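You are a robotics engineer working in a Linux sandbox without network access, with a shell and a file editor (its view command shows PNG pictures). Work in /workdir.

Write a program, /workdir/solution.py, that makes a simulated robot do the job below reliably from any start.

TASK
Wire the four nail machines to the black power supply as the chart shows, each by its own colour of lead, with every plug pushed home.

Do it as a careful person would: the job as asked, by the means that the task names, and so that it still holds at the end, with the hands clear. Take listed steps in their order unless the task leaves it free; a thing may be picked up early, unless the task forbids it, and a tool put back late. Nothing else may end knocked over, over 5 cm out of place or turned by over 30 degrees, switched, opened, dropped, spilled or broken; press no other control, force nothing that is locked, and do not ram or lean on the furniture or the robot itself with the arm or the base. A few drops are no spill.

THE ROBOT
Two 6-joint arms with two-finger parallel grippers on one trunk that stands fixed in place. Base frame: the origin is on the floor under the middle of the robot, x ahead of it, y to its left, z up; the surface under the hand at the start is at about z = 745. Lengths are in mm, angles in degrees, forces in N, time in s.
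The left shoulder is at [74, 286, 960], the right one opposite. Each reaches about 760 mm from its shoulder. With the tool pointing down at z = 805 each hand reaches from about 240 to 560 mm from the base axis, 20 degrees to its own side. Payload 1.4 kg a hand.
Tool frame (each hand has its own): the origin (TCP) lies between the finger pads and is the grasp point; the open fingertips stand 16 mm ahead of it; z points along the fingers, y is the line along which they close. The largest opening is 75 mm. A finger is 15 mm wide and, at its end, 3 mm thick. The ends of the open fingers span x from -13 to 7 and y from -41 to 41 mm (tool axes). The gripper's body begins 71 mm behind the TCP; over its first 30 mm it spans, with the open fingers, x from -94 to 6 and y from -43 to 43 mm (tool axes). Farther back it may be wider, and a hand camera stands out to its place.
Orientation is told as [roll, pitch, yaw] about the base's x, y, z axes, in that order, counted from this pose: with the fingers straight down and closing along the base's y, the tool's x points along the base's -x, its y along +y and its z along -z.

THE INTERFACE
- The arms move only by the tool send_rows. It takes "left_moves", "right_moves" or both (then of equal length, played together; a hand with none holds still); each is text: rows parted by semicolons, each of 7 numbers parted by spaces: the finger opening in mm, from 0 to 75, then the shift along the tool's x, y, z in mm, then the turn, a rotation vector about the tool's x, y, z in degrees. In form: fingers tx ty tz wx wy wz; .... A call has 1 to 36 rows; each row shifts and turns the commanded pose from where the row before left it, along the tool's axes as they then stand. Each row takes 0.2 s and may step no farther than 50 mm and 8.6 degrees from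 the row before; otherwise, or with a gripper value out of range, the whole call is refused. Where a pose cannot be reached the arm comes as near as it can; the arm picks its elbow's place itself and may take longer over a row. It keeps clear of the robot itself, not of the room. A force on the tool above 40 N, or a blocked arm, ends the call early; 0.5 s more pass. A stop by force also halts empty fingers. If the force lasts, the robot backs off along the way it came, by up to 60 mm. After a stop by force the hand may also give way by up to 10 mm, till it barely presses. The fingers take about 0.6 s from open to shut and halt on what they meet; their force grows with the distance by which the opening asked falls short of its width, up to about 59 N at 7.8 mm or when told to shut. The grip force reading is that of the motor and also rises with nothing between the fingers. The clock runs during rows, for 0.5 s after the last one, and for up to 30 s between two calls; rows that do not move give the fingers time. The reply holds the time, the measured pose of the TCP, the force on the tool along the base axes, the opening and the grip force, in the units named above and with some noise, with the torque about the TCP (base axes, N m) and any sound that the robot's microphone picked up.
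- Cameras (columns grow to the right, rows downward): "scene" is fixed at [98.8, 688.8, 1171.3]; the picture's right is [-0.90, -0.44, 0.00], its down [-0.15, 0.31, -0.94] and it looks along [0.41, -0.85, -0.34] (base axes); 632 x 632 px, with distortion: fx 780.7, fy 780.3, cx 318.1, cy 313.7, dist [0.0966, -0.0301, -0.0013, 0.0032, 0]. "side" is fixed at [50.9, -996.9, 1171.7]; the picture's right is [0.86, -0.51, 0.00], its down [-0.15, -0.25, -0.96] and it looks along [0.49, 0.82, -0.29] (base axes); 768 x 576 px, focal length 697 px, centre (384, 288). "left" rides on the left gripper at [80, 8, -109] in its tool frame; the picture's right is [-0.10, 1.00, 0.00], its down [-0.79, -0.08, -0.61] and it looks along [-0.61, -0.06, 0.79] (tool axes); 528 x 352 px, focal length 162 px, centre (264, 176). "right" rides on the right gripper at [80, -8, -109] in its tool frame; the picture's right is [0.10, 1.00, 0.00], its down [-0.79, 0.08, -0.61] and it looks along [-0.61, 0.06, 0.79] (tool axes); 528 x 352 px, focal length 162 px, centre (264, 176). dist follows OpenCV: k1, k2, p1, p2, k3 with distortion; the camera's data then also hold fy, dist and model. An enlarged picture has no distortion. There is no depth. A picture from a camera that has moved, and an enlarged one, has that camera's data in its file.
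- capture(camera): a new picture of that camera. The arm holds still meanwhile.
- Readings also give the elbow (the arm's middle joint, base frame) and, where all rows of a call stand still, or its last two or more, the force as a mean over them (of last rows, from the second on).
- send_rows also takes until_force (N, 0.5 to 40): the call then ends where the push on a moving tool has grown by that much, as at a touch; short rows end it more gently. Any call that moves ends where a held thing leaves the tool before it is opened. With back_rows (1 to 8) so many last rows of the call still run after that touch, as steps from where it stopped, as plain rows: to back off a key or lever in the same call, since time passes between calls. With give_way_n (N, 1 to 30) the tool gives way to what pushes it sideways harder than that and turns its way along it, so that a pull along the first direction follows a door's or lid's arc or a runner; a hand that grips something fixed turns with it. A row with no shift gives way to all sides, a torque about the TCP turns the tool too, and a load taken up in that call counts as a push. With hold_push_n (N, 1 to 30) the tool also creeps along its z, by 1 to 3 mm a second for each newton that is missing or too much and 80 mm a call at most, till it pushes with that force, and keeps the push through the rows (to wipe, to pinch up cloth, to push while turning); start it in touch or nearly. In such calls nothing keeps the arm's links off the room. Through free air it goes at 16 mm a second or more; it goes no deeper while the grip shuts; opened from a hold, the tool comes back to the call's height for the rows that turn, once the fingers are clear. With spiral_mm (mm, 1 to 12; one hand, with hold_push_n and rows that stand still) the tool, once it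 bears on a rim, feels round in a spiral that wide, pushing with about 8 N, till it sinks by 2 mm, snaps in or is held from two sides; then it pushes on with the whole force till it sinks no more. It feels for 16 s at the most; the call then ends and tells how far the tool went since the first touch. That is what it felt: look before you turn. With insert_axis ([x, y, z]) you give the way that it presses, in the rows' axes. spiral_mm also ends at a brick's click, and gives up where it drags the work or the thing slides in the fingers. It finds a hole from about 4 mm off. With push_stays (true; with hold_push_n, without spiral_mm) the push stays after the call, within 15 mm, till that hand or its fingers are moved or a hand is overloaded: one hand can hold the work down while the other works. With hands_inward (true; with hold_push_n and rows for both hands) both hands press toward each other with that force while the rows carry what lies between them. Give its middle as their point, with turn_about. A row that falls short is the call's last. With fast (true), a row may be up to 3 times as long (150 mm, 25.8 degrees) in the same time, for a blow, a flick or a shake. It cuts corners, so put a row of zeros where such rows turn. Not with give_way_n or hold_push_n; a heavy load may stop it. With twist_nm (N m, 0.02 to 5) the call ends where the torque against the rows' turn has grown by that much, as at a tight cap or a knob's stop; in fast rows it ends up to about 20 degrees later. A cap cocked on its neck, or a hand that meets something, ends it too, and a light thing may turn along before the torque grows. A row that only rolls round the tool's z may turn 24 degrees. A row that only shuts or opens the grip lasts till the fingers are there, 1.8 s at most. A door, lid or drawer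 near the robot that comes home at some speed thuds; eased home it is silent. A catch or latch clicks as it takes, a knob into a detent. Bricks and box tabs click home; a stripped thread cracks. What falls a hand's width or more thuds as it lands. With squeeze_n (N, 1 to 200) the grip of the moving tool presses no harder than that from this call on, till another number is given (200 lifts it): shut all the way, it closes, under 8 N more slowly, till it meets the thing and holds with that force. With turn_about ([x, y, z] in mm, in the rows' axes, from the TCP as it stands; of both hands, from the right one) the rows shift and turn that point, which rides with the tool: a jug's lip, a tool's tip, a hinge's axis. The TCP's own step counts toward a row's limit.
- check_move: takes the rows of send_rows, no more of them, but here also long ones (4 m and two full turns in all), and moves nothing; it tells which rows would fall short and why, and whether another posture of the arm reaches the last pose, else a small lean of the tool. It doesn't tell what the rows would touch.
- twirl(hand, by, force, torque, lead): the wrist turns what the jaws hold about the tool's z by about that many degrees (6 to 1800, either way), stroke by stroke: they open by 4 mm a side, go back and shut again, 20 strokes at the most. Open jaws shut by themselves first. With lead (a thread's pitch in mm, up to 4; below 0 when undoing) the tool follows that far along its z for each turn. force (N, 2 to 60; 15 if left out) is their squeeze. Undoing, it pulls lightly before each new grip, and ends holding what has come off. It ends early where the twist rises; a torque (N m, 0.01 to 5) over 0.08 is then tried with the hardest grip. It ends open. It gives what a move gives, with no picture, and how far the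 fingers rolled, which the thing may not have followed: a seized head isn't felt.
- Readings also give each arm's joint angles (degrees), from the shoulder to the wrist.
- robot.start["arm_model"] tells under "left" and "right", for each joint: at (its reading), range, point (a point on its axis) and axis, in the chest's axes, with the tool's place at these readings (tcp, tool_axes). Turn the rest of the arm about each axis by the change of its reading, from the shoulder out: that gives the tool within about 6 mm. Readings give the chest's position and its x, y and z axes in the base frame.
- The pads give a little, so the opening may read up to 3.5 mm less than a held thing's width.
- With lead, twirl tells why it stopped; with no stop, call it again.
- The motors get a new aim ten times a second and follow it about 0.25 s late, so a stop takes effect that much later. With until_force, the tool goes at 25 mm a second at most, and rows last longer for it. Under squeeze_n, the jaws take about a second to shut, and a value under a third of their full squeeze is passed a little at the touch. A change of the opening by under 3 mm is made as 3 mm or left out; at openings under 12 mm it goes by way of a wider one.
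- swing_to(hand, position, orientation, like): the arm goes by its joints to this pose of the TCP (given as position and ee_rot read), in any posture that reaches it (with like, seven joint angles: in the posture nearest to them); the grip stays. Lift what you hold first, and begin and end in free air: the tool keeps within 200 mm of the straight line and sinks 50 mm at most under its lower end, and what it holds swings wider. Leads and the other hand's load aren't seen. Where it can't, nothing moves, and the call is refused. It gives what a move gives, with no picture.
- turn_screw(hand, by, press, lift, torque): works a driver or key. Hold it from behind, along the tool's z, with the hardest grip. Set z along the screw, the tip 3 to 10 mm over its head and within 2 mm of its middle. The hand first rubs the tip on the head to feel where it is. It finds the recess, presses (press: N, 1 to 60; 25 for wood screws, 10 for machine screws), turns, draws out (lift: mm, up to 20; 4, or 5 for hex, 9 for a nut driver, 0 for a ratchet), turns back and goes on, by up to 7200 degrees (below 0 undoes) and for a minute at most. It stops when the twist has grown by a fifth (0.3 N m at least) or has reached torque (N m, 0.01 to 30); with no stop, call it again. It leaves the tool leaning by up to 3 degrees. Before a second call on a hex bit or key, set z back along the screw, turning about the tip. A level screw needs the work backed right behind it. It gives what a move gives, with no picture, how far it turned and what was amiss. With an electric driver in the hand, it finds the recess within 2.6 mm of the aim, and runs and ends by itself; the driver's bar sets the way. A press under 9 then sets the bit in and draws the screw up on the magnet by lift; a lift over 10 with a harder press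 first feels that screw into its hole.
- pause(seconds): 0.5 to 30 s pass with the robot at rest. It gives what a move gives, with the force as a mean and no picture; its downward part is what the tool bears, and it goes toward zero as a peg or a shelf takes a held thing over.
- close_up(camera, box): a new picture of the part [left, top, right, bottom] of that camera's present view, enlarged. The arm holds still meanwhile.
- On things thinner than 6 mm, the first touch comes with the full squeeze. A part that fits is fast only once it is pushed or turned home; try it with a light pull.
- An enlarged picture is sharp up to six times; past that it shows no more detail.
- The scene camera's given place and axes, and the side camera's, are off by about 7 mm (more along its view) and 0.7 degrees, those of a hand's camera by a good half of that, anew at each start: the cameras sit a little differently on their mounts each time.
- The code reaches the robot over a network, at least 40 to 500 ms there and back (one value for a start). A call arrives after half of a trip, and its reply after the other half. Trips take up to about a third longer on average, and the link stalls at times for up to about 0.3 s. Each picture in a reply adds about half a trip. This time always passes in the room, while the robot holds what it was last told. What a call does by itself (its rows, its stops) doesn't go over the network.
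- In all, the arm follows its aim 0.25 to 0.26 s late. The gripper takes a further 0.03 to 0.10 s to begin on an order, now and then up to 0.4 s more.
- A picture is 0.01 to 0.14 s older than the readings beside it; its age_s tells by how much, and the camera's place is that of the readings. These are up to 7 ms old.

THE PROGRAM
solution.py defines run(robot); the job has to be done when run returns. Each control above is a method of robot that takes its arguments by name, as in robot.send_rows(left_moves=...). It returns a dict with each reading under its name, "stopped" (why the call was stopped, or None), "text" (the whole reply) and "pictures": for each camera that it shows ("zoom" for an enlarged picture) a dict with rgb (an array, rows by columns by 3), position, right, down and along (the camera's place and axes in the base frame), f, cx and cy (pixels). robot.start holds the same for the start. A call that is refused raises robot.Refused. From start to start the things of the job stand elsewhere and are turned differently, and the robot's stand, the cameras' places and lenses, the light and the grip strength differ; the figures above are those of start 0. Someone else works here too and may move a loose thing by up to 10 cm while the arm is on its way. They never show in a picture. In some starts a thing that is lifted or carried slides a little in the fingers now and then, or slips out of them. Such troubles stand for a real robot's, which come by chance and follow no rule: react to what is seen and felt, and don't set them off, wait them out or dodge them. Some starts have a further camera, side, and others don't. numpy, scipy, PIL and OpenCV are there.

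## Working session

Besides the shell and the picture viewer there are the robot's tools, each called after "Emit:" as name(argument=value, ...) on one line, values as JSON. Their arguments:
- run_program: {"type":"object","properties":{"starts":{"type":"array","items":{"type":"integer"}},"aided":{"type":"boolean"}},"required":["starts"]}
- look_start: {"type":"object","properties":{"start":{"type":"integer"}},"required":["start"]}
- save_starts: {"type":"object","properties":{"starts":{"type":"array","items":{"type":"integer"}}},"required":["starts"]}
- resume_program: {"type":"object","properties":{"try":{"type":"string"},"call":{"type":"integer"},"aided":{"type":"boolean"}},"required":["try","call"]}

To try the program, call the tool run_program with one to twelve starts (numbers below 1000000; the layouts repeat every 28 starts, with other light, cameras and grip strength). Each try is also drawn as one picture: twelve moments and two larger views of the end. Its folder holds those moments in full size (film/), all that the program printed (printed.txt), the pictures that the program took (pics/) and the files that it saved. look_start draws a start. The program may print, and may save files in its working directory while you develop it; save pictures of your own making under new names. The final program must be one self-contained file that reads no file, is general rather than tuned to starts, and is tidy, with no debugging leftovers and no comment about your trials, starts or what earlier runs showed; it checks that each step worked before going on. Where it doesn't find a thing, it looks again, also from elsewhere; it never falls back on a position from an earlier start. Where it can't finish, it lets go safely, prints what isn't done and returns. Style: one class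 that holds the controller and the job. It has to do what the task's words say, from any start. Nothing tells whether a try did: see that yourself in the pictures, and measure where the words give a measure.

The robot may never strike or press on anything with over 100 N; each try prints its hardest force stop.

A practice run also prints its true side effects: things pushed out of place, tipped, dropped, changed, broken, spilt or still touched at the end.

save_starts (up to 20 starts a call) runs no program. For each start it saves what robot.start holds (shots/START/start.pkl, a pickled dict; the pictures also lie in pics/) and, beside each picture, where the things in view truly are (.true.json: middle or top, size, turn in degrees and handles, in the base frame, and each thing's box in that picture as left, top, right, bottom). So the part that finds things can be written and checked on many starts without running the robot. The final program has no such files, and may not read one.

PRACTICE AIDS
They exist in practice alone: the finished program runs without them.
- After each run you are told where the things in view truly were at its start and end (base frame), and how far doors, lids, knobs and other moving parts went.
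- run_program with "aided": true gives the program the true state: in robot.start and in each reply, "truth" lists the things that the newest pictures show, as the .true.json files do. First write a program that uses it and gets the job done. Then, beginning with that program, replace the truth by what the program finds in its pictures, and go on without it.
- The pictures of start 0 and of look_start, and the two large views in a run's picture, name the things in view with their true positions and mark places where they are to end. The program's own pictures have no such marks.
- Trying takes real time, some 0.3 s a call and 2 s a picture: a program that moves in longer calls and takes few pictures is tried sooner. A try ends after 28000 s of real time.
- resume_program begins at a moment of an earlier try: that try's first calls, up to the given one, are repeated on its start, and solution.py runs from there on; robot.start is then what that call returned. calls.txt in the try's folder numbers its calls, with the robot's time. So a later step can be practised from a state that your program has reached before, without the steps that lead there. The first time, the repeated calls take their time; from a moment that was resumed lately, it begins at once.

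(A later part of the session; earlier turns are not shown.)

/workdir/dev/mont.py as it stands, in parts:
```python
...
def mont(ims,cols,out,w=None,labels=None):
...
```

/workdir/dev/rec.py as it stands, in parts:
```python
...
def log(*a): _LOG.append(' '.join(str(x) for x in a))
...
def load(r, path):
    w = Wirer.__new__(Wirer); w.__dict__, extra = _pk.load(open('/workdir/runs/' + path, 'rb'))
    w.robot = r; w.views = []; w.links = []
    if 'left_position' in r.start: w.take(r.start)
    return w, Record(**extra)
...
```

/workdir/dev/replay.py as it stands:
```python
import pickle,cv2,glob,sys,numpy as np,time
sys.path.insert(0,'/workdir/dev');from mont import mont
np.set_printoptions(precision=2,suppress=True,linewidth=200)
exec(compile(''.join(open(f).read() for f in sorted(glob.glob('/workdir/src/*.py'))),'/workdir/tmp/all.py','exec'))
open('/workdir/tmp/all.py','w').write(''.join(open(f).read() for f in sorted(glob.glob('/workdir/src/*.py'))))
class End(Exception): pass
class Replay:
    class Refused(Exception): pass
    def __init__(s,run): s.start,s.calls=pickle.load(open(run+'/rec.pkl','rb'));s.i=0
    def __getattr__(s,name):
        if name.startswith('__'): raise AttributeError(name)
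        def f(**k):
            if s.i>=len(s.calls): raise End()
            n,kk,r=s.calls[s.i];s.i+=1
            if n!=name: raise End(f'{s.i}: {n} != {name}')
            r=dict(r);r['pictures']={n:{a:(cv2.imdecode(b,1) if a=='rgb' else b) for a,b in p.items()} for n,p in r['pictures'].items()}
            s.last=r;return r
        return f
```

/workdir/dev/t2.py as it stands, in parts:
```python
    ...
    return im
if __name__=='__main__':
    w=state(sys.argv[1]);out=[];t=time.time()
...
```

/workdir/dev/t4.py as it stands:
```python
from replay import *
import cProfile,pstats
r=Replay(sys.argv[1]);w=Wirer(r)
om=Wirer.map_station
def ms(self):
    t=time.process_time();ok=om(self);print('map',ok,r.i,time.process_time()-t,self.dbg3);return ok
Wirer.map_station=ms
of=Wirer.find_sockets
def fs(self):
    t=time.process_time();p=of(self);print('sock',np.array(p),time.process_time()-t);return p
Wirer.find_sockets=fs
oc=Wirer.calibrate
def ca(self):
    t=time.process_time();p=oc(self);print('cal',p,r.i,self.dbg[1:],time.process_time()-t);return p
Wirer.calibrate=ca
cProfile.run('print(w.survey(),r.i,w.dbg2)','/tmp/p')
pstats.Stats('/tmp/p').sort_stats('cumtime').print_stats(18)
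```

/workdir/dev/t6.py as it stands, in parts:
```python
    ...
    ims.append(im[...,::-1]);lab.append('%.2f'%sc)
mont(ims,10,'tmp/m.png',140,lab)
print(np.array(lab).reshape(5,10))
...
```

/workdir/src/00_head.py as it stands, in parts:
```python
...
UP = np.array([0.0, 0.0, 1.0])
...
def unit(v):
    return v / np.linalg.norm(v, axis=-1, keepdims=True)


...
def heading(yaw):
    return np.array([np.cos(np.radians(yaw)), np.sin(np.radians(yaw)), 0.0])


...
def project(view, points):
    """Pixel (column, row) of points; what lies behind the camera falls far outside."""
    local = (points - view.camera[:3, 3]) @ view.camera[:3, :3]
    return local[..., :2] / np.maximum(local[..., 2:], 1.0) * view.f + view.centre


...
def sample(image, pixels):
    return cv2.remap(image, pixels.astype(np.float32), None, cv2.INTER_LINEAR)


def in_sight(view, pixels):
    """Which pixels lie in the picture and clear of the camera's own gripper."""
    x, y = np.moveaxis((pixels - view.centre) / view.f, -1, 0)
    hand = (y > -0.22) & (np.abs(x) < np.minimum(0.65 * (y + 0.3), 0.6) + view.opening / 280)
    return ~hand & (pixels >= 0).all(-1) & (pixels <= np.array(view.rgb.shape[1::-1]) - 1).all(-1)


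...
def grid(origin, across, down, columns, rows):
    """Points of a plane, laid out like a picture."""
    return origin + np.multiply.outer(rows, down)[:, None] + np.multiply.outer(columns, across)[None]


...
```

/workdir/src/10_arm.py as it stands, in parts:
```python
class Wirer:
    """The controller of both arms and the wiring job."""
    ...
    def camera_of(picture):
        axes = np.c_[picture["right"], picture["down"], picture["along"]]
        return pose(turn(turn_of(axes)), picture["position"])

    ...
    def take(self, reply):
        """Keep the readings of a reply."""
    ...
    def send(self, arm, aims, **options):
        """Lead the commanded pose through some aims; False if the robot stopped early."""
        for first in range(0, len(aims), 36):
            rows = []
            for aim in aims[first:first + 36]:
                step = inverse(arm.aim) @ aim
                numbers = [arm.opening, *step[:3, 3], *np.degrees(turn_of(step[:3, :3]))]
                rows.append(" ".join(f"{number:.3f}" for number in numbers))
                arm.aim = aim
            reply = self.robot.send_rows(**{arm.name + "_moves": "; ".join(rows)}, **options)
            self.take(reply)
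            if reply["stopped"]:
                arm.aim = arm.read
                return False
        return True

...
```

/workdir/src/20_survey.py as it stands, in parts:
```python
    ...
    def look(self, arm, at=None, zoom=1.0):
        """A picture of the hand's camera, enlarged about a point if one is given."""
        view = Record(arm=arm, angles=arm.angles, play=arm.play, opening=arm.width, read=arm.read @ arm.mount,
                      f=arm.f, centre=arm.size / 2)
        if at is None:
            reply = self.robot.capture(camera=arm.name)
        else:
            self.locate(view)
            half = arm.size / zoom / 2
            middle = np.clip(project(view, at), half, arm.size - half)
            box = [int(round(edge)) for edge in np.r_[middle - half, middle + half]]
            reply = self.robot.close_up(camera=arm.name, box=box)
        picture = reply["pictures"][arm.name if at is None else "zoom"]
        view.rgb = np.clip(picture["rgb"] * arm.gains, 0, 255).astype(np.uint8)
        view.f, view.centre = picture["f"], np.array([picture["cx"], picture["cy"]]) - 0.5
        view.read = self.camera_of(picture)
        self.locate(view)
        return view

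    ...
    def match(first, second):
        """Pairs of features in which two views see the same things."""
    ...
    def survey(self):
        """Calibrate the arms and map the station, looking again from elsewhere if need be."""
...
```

```bash
cd /workdir && grep -v -e "^CK" -e " press " -e relaxed runs/012_start0/log.txt | sed 's/array//g; s/np.float64//g; s/  */ /g' | cut -c1-190 | head -150
```

```text
88 seen blue [(([ 378., -186., 5.]), 76, 0.97, 0.0), (([ 335., -177., 5.]), 76, 0.95, 0.0)]
88 seen yellow [(([345., -62., 6.]), -91, 0.97, 0.1), (([391., -60., 6.]), -86, 0.99, 0.3)]
88 seen green [(([366., 7., 6.]), -85, 0.95, 0.0), (([321., 4., 5.]), -84, 0.87, 0.0)]
88 seen red [(([ 419., -128., 5.]), 86, 0.93, 0.0), (([ 464., -130., 5.]), 86, 0.93, 0.0)]
88 MOVE blue [ 378. -186. 5.] brush cleaner right {'hold': -13.0, 'flip': 0, 'tilt': 35.0} 8.4 None
93 pick [ 378.57 -187.69 4.46] 76.0 [1. 1.] 0.0
100 width 10.9 [-1.17 1.42 0.34] [-10.57 0. 22.44]
103 inspect [-11.31 0.61 23.04] [-0.82 0.01 0.57] [0.94] [(0.76, ([ 0.03, -0.72, -0.56]))]
112 touch 9 [-7.35 -0.02 -0.2 ] [ 1.47 -0.21 0.51]
122 seated brush cleaner [-0.12 0.48 0.67] [-0. -0. -0.06] [0.98]
131 seen blue [(([ 331., -177., 5.]), 67, 0.97, 0.0)]
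131 seen yellow [(([345., -61., 6.]), -88, 0.96, 0.2), (([390., -60., 6.]), -87, 0.95, 0.4)]
131 seen green [(([365., 7., 5.]), -85, 0.94, 0.0), (([321., 3., 5.]), -84, 0.88, 0.0)]
131 seen red [(([ 419., -129., 5.]), 86, 0.95, 0.0), (([ 464., -133., 6.]), 85, 0.95, 0.0)]
131 MOVE blue [ 331. -177. 5.] outlet 1 right {'hold': -13.0, 'flip': 0, 'tilt': 35.0} 4.4 None
136 pick [ 329.63 -178.43 4.12] 66.0 [1. 1.] 0.0
144 width 10.6 [-0.98 -0.19 -0.39] [-12.05 0. 23.15]
147 inspect [-12.94 0.32 23.08] [-0.82 -0. 0.57] [0.85] [(0.73, ([-0.02, 0.47, -0. ]))]
159 touch 12 [-7.88 0.22 -0.33] [ 3.12 -1.29 -2.32]
168 seated outlet 1 [-1.08 -1.37 0.63] [-0. 0. -0.07] [1.]
177 seen blue []
177 seen yellow [(([345., -60., 6.]), -88, 1.0, 0.1), (([390., -58., 6.]), -87, 0.99, 0.2)]
177 seen green [(([320., 4., 5.]), -85, 0.92, 0.0), (([365., 7., 6.]), -85, 0.95, 0.0)]
177 seen red [(([ 419., -128., 5.]), 86, 0.96, 0.0), (([ 464., -132., 5.]), 86, 0.93, 0.0)]
177 MOVE green [320. 4. 5.] outlet 3 left {'hold': -13.0, 'flip': 0, 'tilt': 35.0} 10.4 None
181 pick [320.39 4.9 4.54] -85.0 [1. 0.99] 0.0
190 width 10.6 [ 0.38 -0.62 0.31] [-10.92 0. 22.66]
193 inspect [-11.11 -0.1 21.92] [-0.81 -0.01 0.58] [0.76] [(0.75, ([ 0.01, -0.25, 0.5 ]))]
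209 touch 16 [-8.08 -0.31 -0.9 ] [5.63 0. 0.44]
218 seated outlet 3 [ 5.56 -4.9 0.41] [-0. -0.1 0.06] [0.38]
227 seen blue []
227 seen yellow [(([345., -62., 6.]), -91, 0.97, 0.1), (([390., -62., 6.]), -88, 0.86, 0.0)]
227 seen green [(([367., 12., 6.]), -107, 0.94, 0.2), (([590., -92., 6.]), 0, 0.88, 1.0)]
227 seen red [(([ 419., -128., 5.]), 86, 0.99, 0.0), (([ 464., -131., 5.]), 86, 0.96, 0.0)]
227 MOVE yellow [390. -62. 6.] outlet 2 left {'hold': -13.0, 'flip': 0, 'tilt': 35.0} 10.0 None
230 pick: not there
239 seen blue []
239 seen yellow [(([345., -63., 6.]), -89, 0.89, 0.0), (([390., -62., 6.]), -87, 0.84, 0.0)]
239 seen green [(([367., 13., 6.]), -108, 0.94, 0.3), (([590., -93., 6.]), 0, 0.84, 1.0)]
239 seen red [(([ 419., -129., 5.]), 86, 0.97, 0.0), (([ 464., -133., 5.]), 86, 0.93, 0.0)]
239 MOVE yellow [345. -63. 6.] wax warmer left {'hold': -13.0, 'flip': 0, 'tilt': 35.0} 9.9 (([ 360., -117., 6.]), -43)
244 pick [343.95 -61.41 5.58] -89.0 [1. 1.] 0.0
255 width 10.9 [-0.02 1.26 0.24] [-13.18 0. 22.81]
270 seen blue []
270 seen yellow [(([ 355., -121., 6.]), -51, 0.96, 0.1), (([390., -64., 6.]), -100, 0.94, 0.0)]
270 seen green [(([391., -7., 5.]), -89, 0.95, 1.0), (([591., -93., 6.]), 0, 0.89, 1.0)]
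270 seen red [(([ 464., -131., 5.]), 85, 0.99, 0.0), (([ 419., -129., 5.]), 86, 0.92, 0.0)]
270 MOVE yellow [ 355. -121. 6.] wax warmer left {'hold': -38.0, 'flip': 0, 'tilt': 5} 10.8 (([ 331., -148., 6.]), -43)
273 pick: not there
282 seen blue []
282 seen yellow [(([ 355., -122., 6.]), -51, 0.99, 0.1), (([391., -62., 6.]), -99, 0.93, 0.1)]
282 seen green [(([392., -7., 5.]), -89, 0.96, 1.0), (([590., -94., 6.]), 1, 0.78, 1.0)]
282 seen red [(([ 419., -128., 5.]), 86, 0.92, 0.0), (([ 464., -132., 5.]), 86, 0.9, 0.0)]
282 MOVE red [ 464. -132. 5.] outlet 4 right {'hold': -13.0, 'flip': 0, 'tilt': 35.0} 11.4 None
286 pick [ 463.98 -134.7 6.16] 86.0 [1. 1.] 0.0
292 width 10.6 [ 1.31 -0.32 0.77] [-12.29 0. 22.2 ]
294 inspect [-13.23 0.43 23. ] [-0.81 -0. 0.58] [0.87] [(0.75, ([-0.01, 0.27, -0.39]))]
305 touch 11 [-8.12 -0.24 -1.03] [5.1 0.01 1.31]
313 seated outlet 4 [-1.64 -1.15 1.12] [-0. -0. -0.06] [1.]
322 seen blue []
322 seen yellow [(([ 354., -121., 6.]), -52, 0.93, 0.0), (([390., -64., 6.]), -101, 0.92, 0.0)]
322 seen green [(([392., -6., 5.]), -89, 0.95, 1.0), (([591., -92., 6.]), 1, 0.81, 1.0)]
322 seen red [(([ 421., -127., 5.]), 75, 0.97, 0.0)]
322 MOVE red [ 421. -127. 5.] nail drill right {'hold': -13.0, 'flip': 0, 'tilt': 35.0} 7.9 (([457., 129., 6.]), 62)
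327 pick [ 420.29 -128.97 5.75] 76.0 [1. 1.] 0.0
333 width 10.6 [-0.02 -0.15 0.28] [-12.28 0. 22.1 ]
348 seen blue []
348 seen yellow [(([ 349., -119., 6.]), -60, 0.99, 0.1), (([390., -64., 6.]), -101, 0.91, 1.0)]
348 seen green [(([392., -6., 5.]), -89, 0.95, 1.0), (([591., -93., 6.]), 0, 0.86, 1.0)]
348 seen red [(([456., 131., 6.]), 75, 0.93, 0.0)]
348 MOVE red [456. 131. 6.] nail drill left {'hold': -13.0, 'flip': 0, 'tilt': 25} 7.9 (([455., 189., 6.]), 62)
352 pick [455.15 129.36 6.33] 76.0 [1. 1.] 0.0
363 width 10.8 [ 0.26 0.45 -0.43] [-13.58 0. 17.6 ]
378 seen blue []
378 seen yellow [(([386., -64., 6.]), -107, 0.95, 1.0), (([ 345., -107., 6.]), -61, 0.86, 0.1)]
378 seen green [(([391., -7., 4.]), -89, 0.95, 1.0), (([395., -67., 6.]), 160, 0.85, 1.0)]
378 seen red [(([448., 183., 6.]), 83, 0.86, 0.0)]
378 MOVE red [448. 183. 6.] nail drill left {'hold': -13.0, 'flip': 180, 'tilt': 5} 8.0 (([453., 249., 6.]), 62)
381 pick: not there
390 seen blue []
390 seen yellow [(([ 343., -104., 6.]), -61, 0.99, 0.1), (([386., -63., 6.]), -108, 0.94, 1.0)]
390 seen green [(([392., -7., 4.]), -90, 0.95, 1.0), (([590., -93., 6.]), 1, 0.85, 1.0)]
390 seen red [(([448., 184., 6.]), 84, 0.97, 0.0)]
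390 MOVE red [448. 184. 6.] nail drill left {'hold': -13.0, 'flip': 180, 'tilt': 25} 10.9 (([424., 218., 6.]), 62)
395 pick [447.8 185.11 6.57] 84.0 [0.89 0.88] 0.0
405 width 10.8 [-0.49 -0.35 -0.16] [9.94 0. 6.75]
420 seen blue []
420 seen yellow [(([ 343., -102., 6.]), -63, 0.95, 0.2), (([390., -62., 6.]), -100, 0.91, 1.0)]
420 seen green [(([392., -7., 4.]), -89, 0.96, 1.0), (([591., -93., 6.]), 1, 0.89, 1.0)]
420 seen red [(([416., 207., 5.]), 94, 0.93, 0.0)]
420 MOVE red [416. 207. 5.] nail drill left {'hold': -13.0, 'flip': 0, 'tilt': 5} 7.9 (([442., 279., 6.]), 62)
423 pick: not there
432 seen blue []
432 seen yellow [(([ 343., -103., 6.]), -63, 0.95, 0.1), (([390., -63., 6.]), -99, 0.88, 1.0)]
432 seen green [(([392., -7., 4.]), -89, 0.95, 1.0), (([591., -93., 6.]), 0, 0.86, 1.0)]
432 seen red [(([416., 206., 5.]), 94, 0.94, 0.0)]
432 MOVE red [416. 206. 5.] nail drill left {'hold': -13.0, 'flip': 180, 'tilt': 5} 10.9 (([452., 279., 6.]), 62)
435 pick: not there
444 seen blue []
444 seen yellow [(([ 342., -101., 6.]), -64, 0.97, 0.2), (([388., -64., 6.]), -103, 0.91, 0.9)]
444 seen green [(([392., -7., 4.]), -89, 0.93, 1.0), (([591., -93., 6.]), 1, 0.88, 1.0)]
444 seen red [(([416., 207., 5.]), 95, 0.93, 0.0)]
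444 MOVE green [591. -93. 6.] dust fan right {'hold': -54.0, 'flip': 0, 'tilt': 25} 12.3 (([496., 45., 6.]), 32)
446 pick: not there
455 seen blue []
455 seen yellow [(([ 343., -102., 6.]), -64, 0.95, 0.2), (([390., -63., 6.]), -98, 0.89, 1.0)]
455 seen green [(([392., -7., 4.]), -89, 0.96, 1.0), (([591., -92., 6.]), 0, 0.89, 1.0)]
455 seen red [(([416., 206., 5.]), 94, 1.0, 0.0)]
455 MOVE yellow [ 343. -102. 6.] wax warmer left {'hold': -38.0, 'flip': 0, 'tilt': 5} 11.8 (([366., -17., 6.]), -43)
457 pick: not there
466 seen blue []
466 seen yellow [(([ 342., -101., 6.]), -64, 0.92, 0.2), (([390., -63., 6.]), -100, 0.92, 1.0)]
466 seen green [(([392., -6., 5.]), -89, 0.95, 1.0), (([590., -93., 6.]), 0, 0.93, 1.0)]
466 seen red [(([416., 207., 5.]), 95, 0.93, 0.0)]
466 MOVE red [416. 207. 5.] nail drill left {'hold': -13.0, 'flip': 180, 'tilt': 25} 13.9 (([384., 216., 6.]), 62)
471 pick [415.6 206.87 6.03] 95.0 [0.89 0.9 ] 0.0
481 width 10.9 [ 1.38 -1.03 0.4 ] [11.11 0. 7.4 ]
496 seen blue []
496 seen yellow [(([ 341., -104., 6.]), -68, 0.95, 0.1), (([396., -53., 6.]), -96, 0.86, 1.0)]
496 seen green [(([591., -93., 6.]), 0, 0.84, 1.0), (([392., -60., 6.]), 161, 0.75, 1.0)]
496 seen red [(([373., 214., 6.]), 97, 0.96, 0.0)]
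496 MOVE red [373. 214. 6.] nail drill left {'hold': -13.0, 'flip': 180, 'tilt': 5} 8.1 (([424., 228., 6.]), 62)
499 pick: not there
508 seen blue []
508 seen yellow [(([ 341., -101., 6.]), -66, 1.0, 0.2), (([395., -55., 6.]), -97, 0.87, 1.0)]
508 seen green [(([590., -93., 6.]), 1, 0.88, 1.0), (([389., -65., 6.]), 170, 0.73, 0.9)]
508 seen red [(([373., 217., 6.]), 97, 0.91, 0.0)]
508 MOVE red [373. 217. 6.] nail drill left {'hold': -13.0, 'flip': 180, 'tilt': 25} 11.0 (([424., 218., 6.]), 62)
513 pick [373.7 215.1 5.58] 97.0 [0.9 0.9] 0.0
523 width 10.9 [ 0.43 0.65 -0.48] [9.33 0. 7.77]
538 seen blue []
538 seen yellow [(([ 341., -105., 6.]), -69, 0.89, 0.2), (([384., -63., 6.]), -110, 0.82, 0.9)]
538 seen green [(([392., -7., 4.]), -88, 0.96, 1.0), (([591., -93., 6.]), 1, 0.96, 1.0)]
538 seen red [(([415., 214., 6.]), 92, 0.97, 0.0)]
538 MOVE yellow [ 341. -105. 6.] wax warmer left {'hold': -38.0, 'flip': 0, 'tilt': 25} 14.3 (([ 409., -177., 6.]), -58)
543 pick [ 339.13 -101.64 6.03] -69.0 [1. 1.] 1.0
555 width 5.5 [ 1.22 -1.42 -0.79] [-34.56 0. 28.23]
570 seen blue []
570 seen yellow [(([ 405., -178., 6.]), -59, 0.96, 0.0), (([392., -65., 6.]), -100, 1.0, 1.0)]
570 seen green [(([394., -8., 5.]), -86, 0.9, 1.0), (([396., -72., 6.]), 166, 0.92, 0.6)]
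570 seen red [(([417., 202., 5.]), 93, 0.96, 0.0)]
570 MOVE yellow [ 405. -178. 6.] wax warmer right {'hold': -13.0, 'flip': 0, 'tilt': 35.0} 9.5 None
574 pick [ 405.83 -178.21 4.63] -59.0 [1. 0.98] 0.0
580 width 10.9 [-0.47 -0.09 -0.16] [-11.86 0. 22.59]
582 inspect [-11.3 0.34 21.97] [-0.74 -0. 0.67] [0.93] [(0.76, ([ 0. , -0.08, -0.62]))]
596 touch 14 [-8.12 0.5 -1.27] [8.58 0.03 4.53]
605 seated wax warmer [ 1.72 0.13 -0.37] [ 0. -0.01 -0.03] [1.]
614 seen blue []
614 seen yellow [(([455., -36., 6.]), -38, 0.91, 0.5)]
614 seen green [(([415., -15., 5.]), -16, 0.96, 1.0), (([590., -93., 6.]), 0, 0.84, 1.0)]
```

View /workdir/runs/012_start0/film.png

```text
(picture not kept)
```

```bash
cd /workdir && cat > dev/lg.sh <<'E'
#!/bin/bash
# usage: lg.sh run pattern
grep -E "$2" runs/$1/log.txt | sed "s/array//g; s/np.float64//g; s/'hold': //; s/'flip': //; s/'tilt': //; s/  */ /g; s/\[ /[/g; s/\. / /g; s/\.\]/]/g; s/((\[/[/g" | cut -c1-${3:-170}
E
chmod +x dev/lg.sh; dev/lg.sh 012_start3 "MOVE|STOP|not there|snap|seated"; echo; dev/lg.sh 012_start2 "MOVE|STOP|not there|snap|seated" | head -30
```

```text
208 MOVE blue [270 -180 5] outlet 1 right {-13.0, 0, 35.0} 8.4 None
241 press 11 9.3 snap [3.91 -1.79 1.23]
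246 seated outlet 1 [-2.64 -0.16 0.55] [-0 0.01 -0.04] [1]
255 MOVE blue [347 -228 6] brush cleaner right {-13.0, 0, 35.0} 4.5 None
280 press 14 11.4 snap [7.06 0.21 2.69]
285 seated brush cleaner [-1.77 -0.41 0.97] [-0 0 -0.04] [1]
294 MOVE green [303 -34 5] dust fan left {-13.0, 0, 35.0} 10.4 None
326 press 11 9.0 snap [3.61 -1.48 2.73]
331 seated dust fan [-0.06 -0.59 0.23] [-0 -0 -0.04] [1]
340 MOVE green [263 -15 5] outlet 3 left {-13.0, 0, 35.0} 6.5 None
373 press 14 9.7 snap [5.33 0.51 2.05]
378 seated outlet 3 [-2.22 -0.91 0.86] [-0 -0.01 -0.06] [1]
387 MOVE yellow [350 22 6] wax warmer left {-13.0, 0, 5} 9.9 [347., -13., 6]), -28)
390 pick: not there
399 MOVE yellow [389 8 6] wax warmer left {-38.0, 180, 5} 11.4 [431., -80., 6]), 17)
402 pick: not there
411 MOVE red [381 -140 5] nail drill left {-13.0, 180, 25} 11.9 [335., 206., 6]), 62)
437 MOVE red [332 204 5] nail drill left {-13.0, 0, 35.0} 11.4 None
475 press 14 7.5 snap [3.1 -0.39 4.63]
480 seated nail drill [-3.2 0.11 0.99] [-0 0.01 -0.07] [1]
489 MOVE red [447 -127 5] outlet 4 left {-13.0, 0, 35.0} 7.5 None
526 press 14 11.4 snap [7.02 0.52 1.23]
531 seated outlet 4 [-0.22 1.35 1.21] [-0 0 -0.05] [1]
540 MOVE yellow [351 24 6] wax warmer left {-13.0, 180, 5} 13.1 [401., -100., 6]), 17)
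543 pick: not there
552 MOVE yellow [388 8 6] outlet 2 left {-38.0, 180, 25} 15.8 [379., -78., 6]), 32)
577 MOVE yellow [354 24 6] wax warmer left {-13.0, 180, 25} 16.3 [379., -78., 6]), 32)
607 MOVE yellow [360 -75 6] outlet 2 right {-13.0, 0, 35.0} 9.4 None
637 press 11 7.2 snap [1.84 -1.79 2.41]
642 seated outlet 2 [-2.02 -0.91 1.11] [-0 0 -0.04] [1]
651 MOVE yellow [431 37 6] wax warmer left {-54.0, 0, 5} 8.1 [401., -90., 6]), 17)
653 pick: not there
680 MOVE yellow [387 6 6] wax warmer left {-13.0, 0, 5} 27.9 [337., -23., 6]), -28)
683 pick: not there
692 MOVE yellow [389 9 5] wax warmer left {-13.0, 180, 5} 30.9 [401., -90., 6]), 17)
695 pick: not there
704 MOVE yellow [430 36 6] wax warmer left {-54.0, 0, 25} 10.4 [421., -110., 6]), 17)
707 pick: not there
716 MOVE yellow [419 38 6] wax warmer right {-13.0, 0, 35.0} 30.4 None
718 pick: not there
727 MOVE yellow [388 7 6] wax warmer left {-13.0, 180, 25} 31.4 [404., -92., 6]), 62)
768 MOVE yellow [392 -80 6] wax warmer left {-70.0, 180, 25} 7.8 [355., -123., 6]), 62)
797 MOVE yellow [391 -79 6] wax warmer left {-70.0, 180, 25} 7.8 [355., -123., 6]), 62)
827 MOVE yellow [391 -76 6] wax warmer left {-70.0, 180, 25} 7.8 [355., -123., 6]), 62)
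856 MOVE yellow [391 -72 6] wax warmer right {-13.0, 0, 35.0} 7.0 None
889 press 16 6.8 snap [3.08 -0.13 3.36]
894 seated wax warmer [-1.34 0.44 0.32] [-0 0 -0.04] [0.94]

88 MOVE blue [271 -101 5] outlet 1 right {-13.0, 0, 35.0} 8.4 None
115 press 14 11.1 snap [6.73 -1.88 2.03]
120 seated outlet 1 [-1.22 0.51 0.5 ] [-0 0 -0.06] [1]
129 MOVE blue [317 -72 6] brush cleaner left {-38.0, 180, 5} 5.8 [289., -94., 6]), 62)
131 pick: not there
140 MOVE yellow [355 65 5] wax warmer left {-13.0, 0, 35.0} 9.4 None
241 MOVE blue [321 -72 5] brush cleaner right {-13.0, 0, 35.0} 8.6 None
285 press 11 10.3 snap [4.97 0.18 2.13]
290 seated brush cleaner [-0.63 0.54 0.73] [-0 -0.01 -0.03] [1]
299 MOVE yellow [425 66 6] outlet 2 left {-13.0, 0, 35.0} 10.5 None
316 MOVE yellow [407 -197 6] wax warmer right {-54.0, 0, 5} 11.5 [412., -231., 6]), 2)
318 pick: not there
327 MOVE green [264 110 6] outlet 3 left {-38.0, 0, 5} 11.8 [364., 65., 6]), -58)
345 MOVE green [265 110 6] outlet 3 left {-38.0, 0, 5} 11.8 [364., 65., 6]), -58)
364 MOVE green [265 110 6] outlet 3 left {-38.0, 0, 5} 11.8 [364., 65., 6]), -58)
383 MOVE green [264 110 6] outlet 3 left {-38.0, 0, 5} 11.8 [364., 65., 6]), -58)
402 MOVE green [265 110 6] outlet 3 left {-38.0, 0, 5} 11.8 [364., 65., 6]), -58)
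421 MOVE green [265 109 6] outlet 3 left {-38.0, 0, 5} 11.8 [364., 65., 6]), -58)
440 MOVE green [265 110 6] outlet 3 left {-38.0, 0, 5} 11.8 [364., 65., 6]), -58)
459 MOVE green [265 110 6] outlet 3 left {-38.0, 0, 5} 11.8 [364., 65., 6]), -58)
478 MOVE green [265 110 6] outlet 3 left {-38.0, 0, 5} 11.8 [364., 65., 6]), -58)
497 MOVE green [264 110 6] outlet 3 left {-38.0, 0, 5} 11.8 [364., 65., 6]), -58)
516 MOVE green [265 111 6] outlet 3 left {-38.0, 0, 5} 11.8 [364., 65., 6]), -58)
535 MOVE green [264 110 6] outlet 3 left {-38.0, 0, 5} 11.8 [364., 65., 6]), -58)
554 MOVE green [265 110 6] outlet 3 left {-38.0, 0, 5} 11.8 [324., 44., 6]), -58)
573 MOVE green [265 111 6] outlet 3 left {-38.0, 0, 5} 11.8 [364., 65., 6]), -58)
592 MOVE green [265 110 6] outlet 3 left {-38.0, 0, 5} 11.8 [364., 65., 6]), -58)
611 MOVE green [265 110 6] outlet 3 left {-38.0, 0, 5} 11.8 [364., 65., 6]), -58)
630 MOVE green [265 110 6] outlet 3 left {-38.0, 0, 5} 11.8 [364., 65., 6]), -58)
649 MOVE green [265 110 6] outlet 3 left {-38.0, 0, 5} 11.8 [364., 65., 6]), -58)
```

View /workdir/runs/012_start3/film.png

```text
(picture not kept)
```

```bash
cd /workdir && cat > dev/hist.py <<'E'
from replay import *
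for run in sys.argv[1:]:
    r=Replay('runs/'+run);last={}
    for i,(n,k,c) in enumerate([(0,0,r.start)]+r.calls):
        for t in c.get('truth',[]):
            if t['name'] in('power supply','dust fan','nail drill','wax warmer','brush cleaner'):
                p=np.r_[t['centre'],t['yaw']]
                if t['name'] not in last or np.abs(p-last[t['name']]).max()>2:
                    if t['name'] in last: print(run,i,t['name'],last[t['name']],p,r.calls[i-2][2].get('left_position'),r.calls[i-2][2].get('right_position'))
                    last[t['name']]=p
E
cat > dev/top.py <<'E'
# top.py run [cols] [ck list]: top-down mosaic of the scan after each checkpoint
from replay import *
import re
def top(run,sel=None):
    r=Replay('runs/'+run);ims=[];lab=[]
    cks=sorted(int(re.findall(r'ck_(\d+)',f)[0]) for f in glob.glob(f'runs/{run}/ck_[0-9]*.pkl'))
    for n in cks:
        if sel and n not in sel and cks.index(n)-len(cks) not in sel: continue
        w=Wirer.__new__(Wirer);w.__dict__,_=pickle.load(open(f'runs/{run}/ck_{n}.pkl','rb'));w.robot=r;r.i=n;vs=[]
        while len(vs)<4 and r.i<len(r.calls) and r.calls[r.i][0]!='close_up':
            nm,k,c=r.calls[r.i]
            if nm=='capture': vs.append(w.look(w.arms[k['camera']=='right']))
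            else: w.take(getattr(r,nm)())
        if not vs: continue
        P=grid(w.row.middle+4*UP,w.row.right,-w.row.ahead,np.arange(-450,450),np.arange(-110,330))
        best=np.zeros(P.shape[:2]);im=np.zeros(P.shape,np.uint8)
        for v in vs:
            px=project(v,P);q=in_sight(v,px)*unit(v.camera[:3,3]-P)[...,2]
            im[q>best]=sample(v.rgb,px)[q>best];best=np.maximum(best,q)
        ims.append(im[...,::-1].copy());lab.append(f'{run} {n}')
    return ims,lab
if __name__=='__main__':
    I,L=[],[]
    for a in sys.argv[2:]:
        a=a.split(':');i,l=top(a[0],[int(x) for x in a[1].split(',')] if a[1:] else None);I+=i;L+=l
    c=int(sys.argv[1]);mont(I,c,'tmp/m.png',min(900,1600//c),L)
E
python3 dev/hist.py 012_start0 012_start2 012_start3; python3 dev/top.py 3 012_start0:79,122,168,218,261,313,339,605 012_start2:79,120,232,290
```

```text
012_start2 176 wax warmer [ 503. -215.  796.  -88.] [ 495. -215.  796.  -93.] [431.3, -212.6, 794.4] [262.5, -423.0, 977.7]
012_start2 180 wax warmer [ 495. -215.  796.  -93.] [ 492. -214.  796.  -93.] [420.2, -210.8, 792.2] [262.5, -423.0, 977.7]
012_start2 185 wax warmer [ 492. -214.  796.  -93.] [ 488. -213.  796.  -93.] [415.5, -211.2, 790.8] [262.5, -423.0, 977.7]
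012_start2 188 wax warmer [ 488. -213.  796.  -93.] [ 485. -212.  797.  -92.] [411.8, -211.1, 789.6] [262.5, -423.0, 977.7]
012_start2 191 wax warmer [ 485. -212.  797.  -92.] [ 481. -211.  798.  -91.] [407.6, -211.2, 789.3] [262.5, -423.0, 977.7]
012_start2 192 wax warmer [ 481. -211.  798.  -91.] [ 477. -211.  799.  -90.] [405.5, -211.0, 788.2] [262.5, -423.0, 977.7]
012_start2 194 wax warmer [ 477. -211.  799.  -90.] [ 478. -210.  796.  -91.] None None
012_start2 225 wax warmer [ 478. -210.  796.  -91.] [ 475. -210.  798.  -91.] [401.2, -210.6, 788.5] [262.5, -423.0, 977.7]
012_start2 230 wax warmer [ 475. -210.  798.  -91.] [ 450. -202.  798.  -95.] None None
012_start2 259 wax warmer [ 450. -202.  798.  -95.] [ 447. -201.  798.  -95.] [262.4, 431.1, 984.4] [329.4, -90.3, 763.2]
012_start3 741 power supply [621. -15. 779. -88.] [610. -30. 779. -80.] [389.1, 15.5, 761.6] [255.2, -416.3, 977.8]
012_start3 751 power supply [610. -30. 779. -80.] [608. -33. 779. -78.] [420.1, -53.0, 780.0] [255.2, -416.3, 977.8]
```

View /workdir/tmp/m.png

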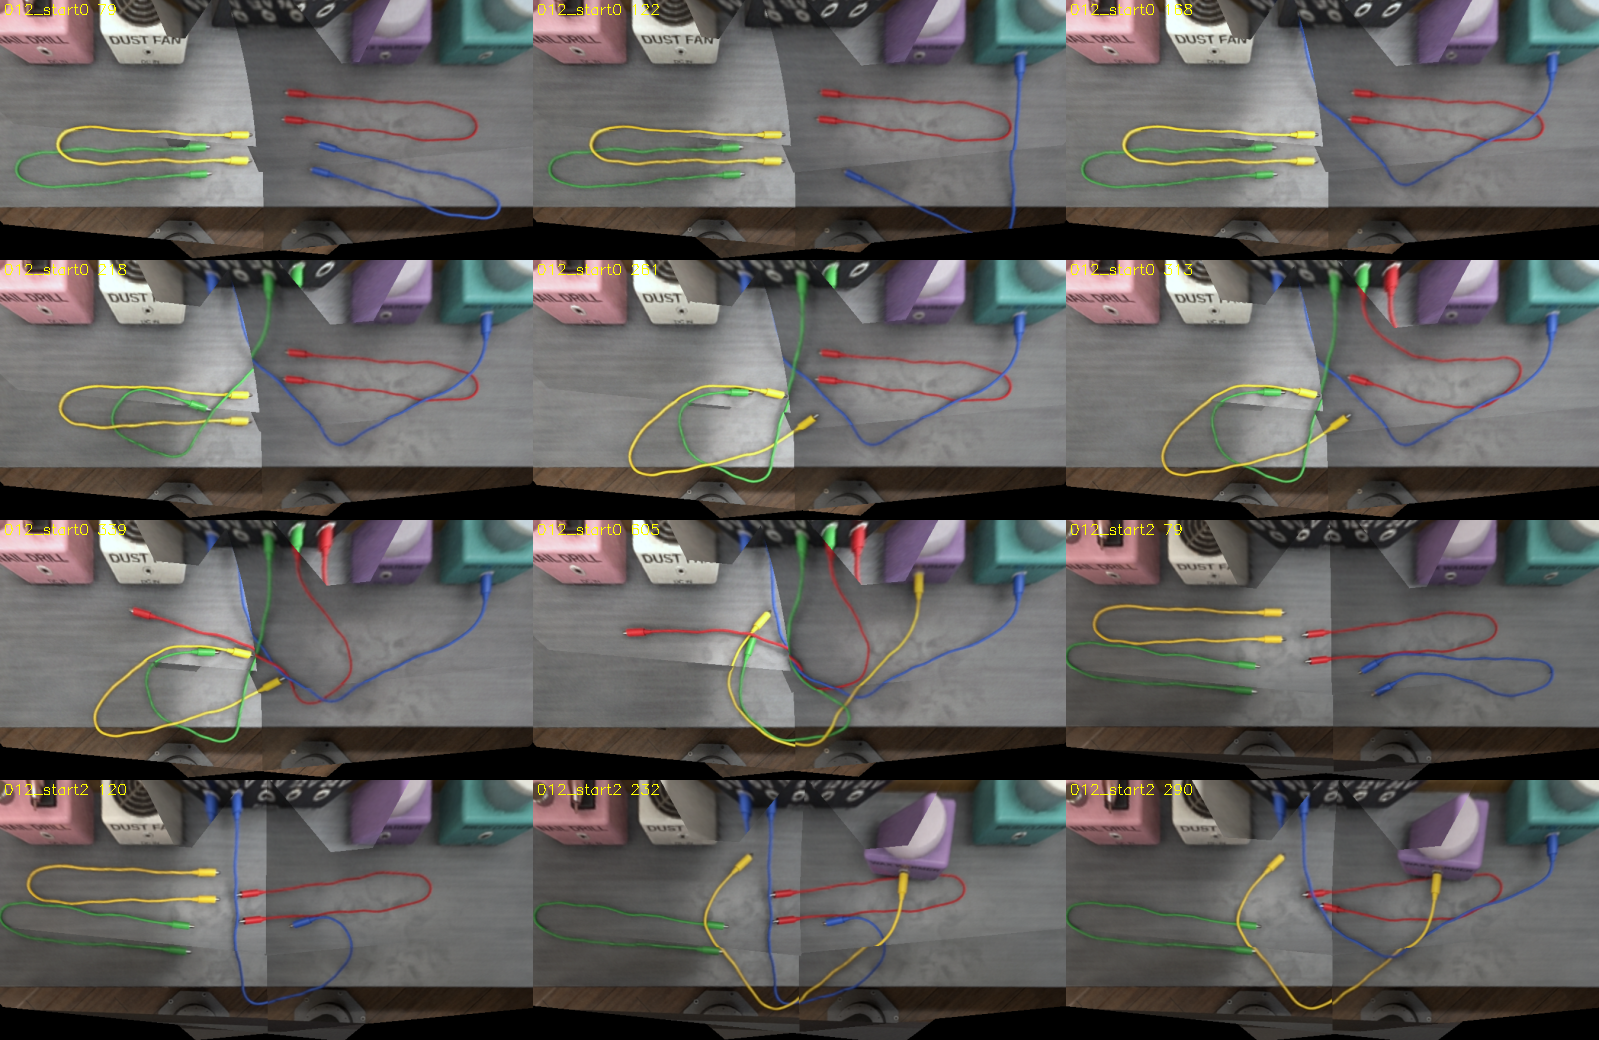

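```bash
cd /workdir && awk '$1>=140 && $1<=200' runs/012_start2/log.txt | grep -v seen | sed 's/array//g; s/  */ /g' | cut -c1-150; echo; awk '$1>=299 && $1<=345' runs/012_start2/log.txt | grep -v seen | sed 's/array//g; s/  */ /g' | cut -c1-150; echo;  awk '$1>=727 && $1<=797' runs/012_start3/log.txt | grep -v "\[\]" | sed 's/array//g; s/  */ /g' | cut -c1-150; grep -h snap runs/012_start0/log.txt; export OMP_NUM_THREADS=1 OPENBLAS_NUM_THREADS=1; sed -i '/cProfile.run/,$d' dev/t4.py; cat >> dev/t4.py <<'E'
try: print(w.survey(),r.i,w.dbg2)
except End as e: print(e)
E
timeout 100 python3 -u dev/t4.py runs/012_start3 | cut -c1-330 | head -16
```

```text
140 MOVE yellow [355. 65. 5.] wax warmer left {'hold': -13.0, 'flip': 0, 'tilt': 35.0} 9.4 None
145 pick [356.95 64.08 5.15] -89.0 [1. 1.] 0.0
152 width 10.6 [-1.73 0.13 -0.05] [-12.17 0. 22.33]
155 inspect [-12.1 0.69 22.56] [-0.81 -0.01 0.58] [0.91] [(0.61, ([-0.01, -0.16, 0.02]))]
165 touch 10 [-8.02 -0.79 -1.3 ] [ 4.27 2.69 -1.39]
166 press 3 2.1 [-5.86 0.01 -0.9 ]
167 press 7 7.3 [ 0.64 2.91 -0.02]
168 press 11 9.3 [3.95 3.57 0.47]
169 press 14 9.9 [ 5.48 4.27 -0.13]
170 press 16 10.4 [6.69 4.96 1.04]
171 press 18 10.7 [ 7.62 6.1 -0.07]
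172 press 20 12.9 [10.54 5.48 1.78]
173 press 21.5 13.4 [11.5 6.23 1.18]
174 relaxed [ 1.81 1.74 -0.26] [ 5.63 2.24 -2.53]
193 inspect [-11.51 0.77 22.51] [-0.79 -0. 0.62] [0.85] []

299 MOVE yellow [425. 66. 6.] outlet 2 left {'hold': -13.0, 'flip': 0, 'tilt': 35.0} 10.5 None
303 pick [425.55 66.46 5.61] -45.0 [1. 1.] 0.0
305 width 0.0 [ 1.88 5.3 43.17] [13.49 0. 58.14]
316 MOVE yellow [ 407. -197. 6.] wax warmer right {'hold': -54.0, 'flip': 0, 'tilt': 5} 11.5 (([ 412., -231., 6.]), 2)
318 pick: not there
327 MOVE green [264. 110. 6.] outlet 3 left {'hold': -38.0, 'flip': 0, 'tilt': 5} 11.8 (([364., 65., 6.]), -58)
331 pick [265.9 109.21 5.97] -95.0 [1. 1.] 0.0
333 width 0.0 [ 2.27 3.78 36.12] [-37.54 0. 51.72]
345 MOVE green [265. 110. 6.] outlet 3 left {'hold': -38.0, 'flip': 0, 'tilt': 5} 11.8 (([364., 65., 6.]), -58)

727 seen yellow [(([388., 7., 6.]), -140, 0.97, 0.8)]
727 MOVE yellow [388. 7. 6.] wax warmer left {'hold': -13.0, 'flip': 180, 'tilt': 25} 31.4 (([404., -92., 6.]), 62)
731 pick [386.65 5.08 6.73] -140.0 [0.9 0.9] 1.0
740 width 11.6 [-0.1 0.61 0.46] [10.02 0. 7.25]
768 seen yellow [(([392., -80., 6.]), 84, 0.96, 0.4)]
768 MOVE yellow [392. -80. 6.] wax warmer left {'hold': -70.0, 'flip': 180, 'tilt': 25} 7.8 (([ 355., -123., 6.]), 62)
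773 pick [390.43 -78.17 7.84] 82.0 [0.89 0.85] 0.7661523
782 width 0.0 [ 2.38 -0.77 -0.14] [ 60.52 0. -19.1 ]
797 seen yellow [(([391., -79., 6.]), 84, 0.92, 0.5)]
797 MOVE yellow [391. -79. 6.] wax warmer left {'hold': -70.0, 'flip': 180, 'tilt': 25} 7.8 (([ 355., -123., 6.]), 62)
117   press 16 12.0 snap [8.23 3.37 3.58]
163   press 14 9.7 snap [ 5.3  -3.13  3.28]
213   press 14 12.0 snap [7.58 5.92 2.76]
308   press 11 8.7 snap [ 3.31 -0.87  3.36]
600   press 14 9.3 snap [4.96 0.63 4.35]
cal True 38 (1101, np.float64(0.0009754191447105666)) 1.7316871059999999
cal True 79 (5502, np.float64(0.0013106416896990075)) 4.097987847000001
sock [[ 449.09  174.57   25.46]
 [ 514.37   44.21   24.36]
 [ 518.62  -82.35   24.14]
 [ 517.18  -40.19   24.02]
 [ 515.78    2.08   24.22]
 [ 444.49  324.72   26.06]
 [ 462.45 -216.8    25.23]] 12.339820071
map False 79 12.349336757 [array([95., 98., 91.]), array([28., 29., 30.]), array([29., 30., 32.]), array([30., 30., 32.]), array([29., 30., 31.]), array([85., 63., 69.]), array([68., 53., 77.])]
cal True 120 (10681, np.float64(0.0013542084017473138)) 6.7107449100000025
sock [[ 514.15   43.07   24.72]
 [ 449.19  173.53   25.75]
 [ 518.21  -83.32   24.42]
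 [ 515.23    0.92   24.69]
 [ 516.84  -41.21   24.44]
```

```bash
cd /workdir && python3 - <<'E'
import sys;sys.path.insert(0,'dev')
from replay import *
import collections,re
seen=collections.Counter()
for run in ('012_start0','012_start2','012_start3'):
  r=Replay('runs/'+run)
  for i,(n,k,c) in enumerate(r.calls):
    if n=='send_rows':
      for l in c['text'].split('\n'):
        if not re.match(r'(t:|left_|right_|chest|heard|(left|right) joints allow)',l):
            key=re.sub(r'[\d.]+','#',l);seen[key]+=1
            if seen[key]<4: print(run,i+1,l[:260])
ims=[]
for s in range(28):
    st=pickle.load(open(f'shots/{s}/start.pkl','rb'))
    import json
    T={}
    for f in glob.glob(f'shots/{s}/pics/*.true.json'):
        j=json.load(open(f));j=j['things'] if isinstance(j,dict) else j
        for t in j: T[t['name']]=t
    t=next((T[n],d) for n,d in(('nail drill',345),('dust fan',195),('wax warmer',-195),('brush cleaner',-345)) if n in T)
    ah=heading(t[0]['yaw']+90);ri=np.cross(ah,UP);mid=np.array(t[0]['centre'])+t[1]*ri-45*ah;mid[2]=749
    P=grid(mid,ri,-ah,np.arange(-480,480,1.5),np.arange(-10,330,1.5));best=np.zeros(P.shape[:2]);im=np.zeros(P.shape,np.uint8)
    for n,p in st['pictures'].items():
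        v=Record(camera=Wirer.camera_of(p),f=p['f'],centre=np.array([p['cx'],p['cy']]),rgb=p['rgb'],opening=75)
        px=project(v,P)
        if n in('left','right'): q=in_sight(v,px)*unit(v.camera[:3,3]-P)[...,2]
        else: q=((px>0).all(-1)&(px<v.rgb.shape[1::-1]).all(-1))*0.05
        im[q>best]=sample(v.rgb,px)[q>best];best=np.maximum(best,q)
    ims.append(im[...,::-1].copy())
mont(ims,4,'tmp/m.png',480,list(range(28)))
E
```

```text
012_start0 217 left hand out of reach, approached as far as the arm can: row 6 (row 6: the arm is stretched; short by 8.0 mm and 0.0 degrees)
012_start2 230 left hand out of reach, approached as far as the arm can: row 8 (row 8: the arm can't take that pose from this posture; short by 3.0 mm and 3.0 degrees)
012_start2 232 left hand out of reach, approached as far as the arm can: row 9 (row 9: the arm can't take that pose from this posture; short by 5.0 mm and 0.0 degrees)
```

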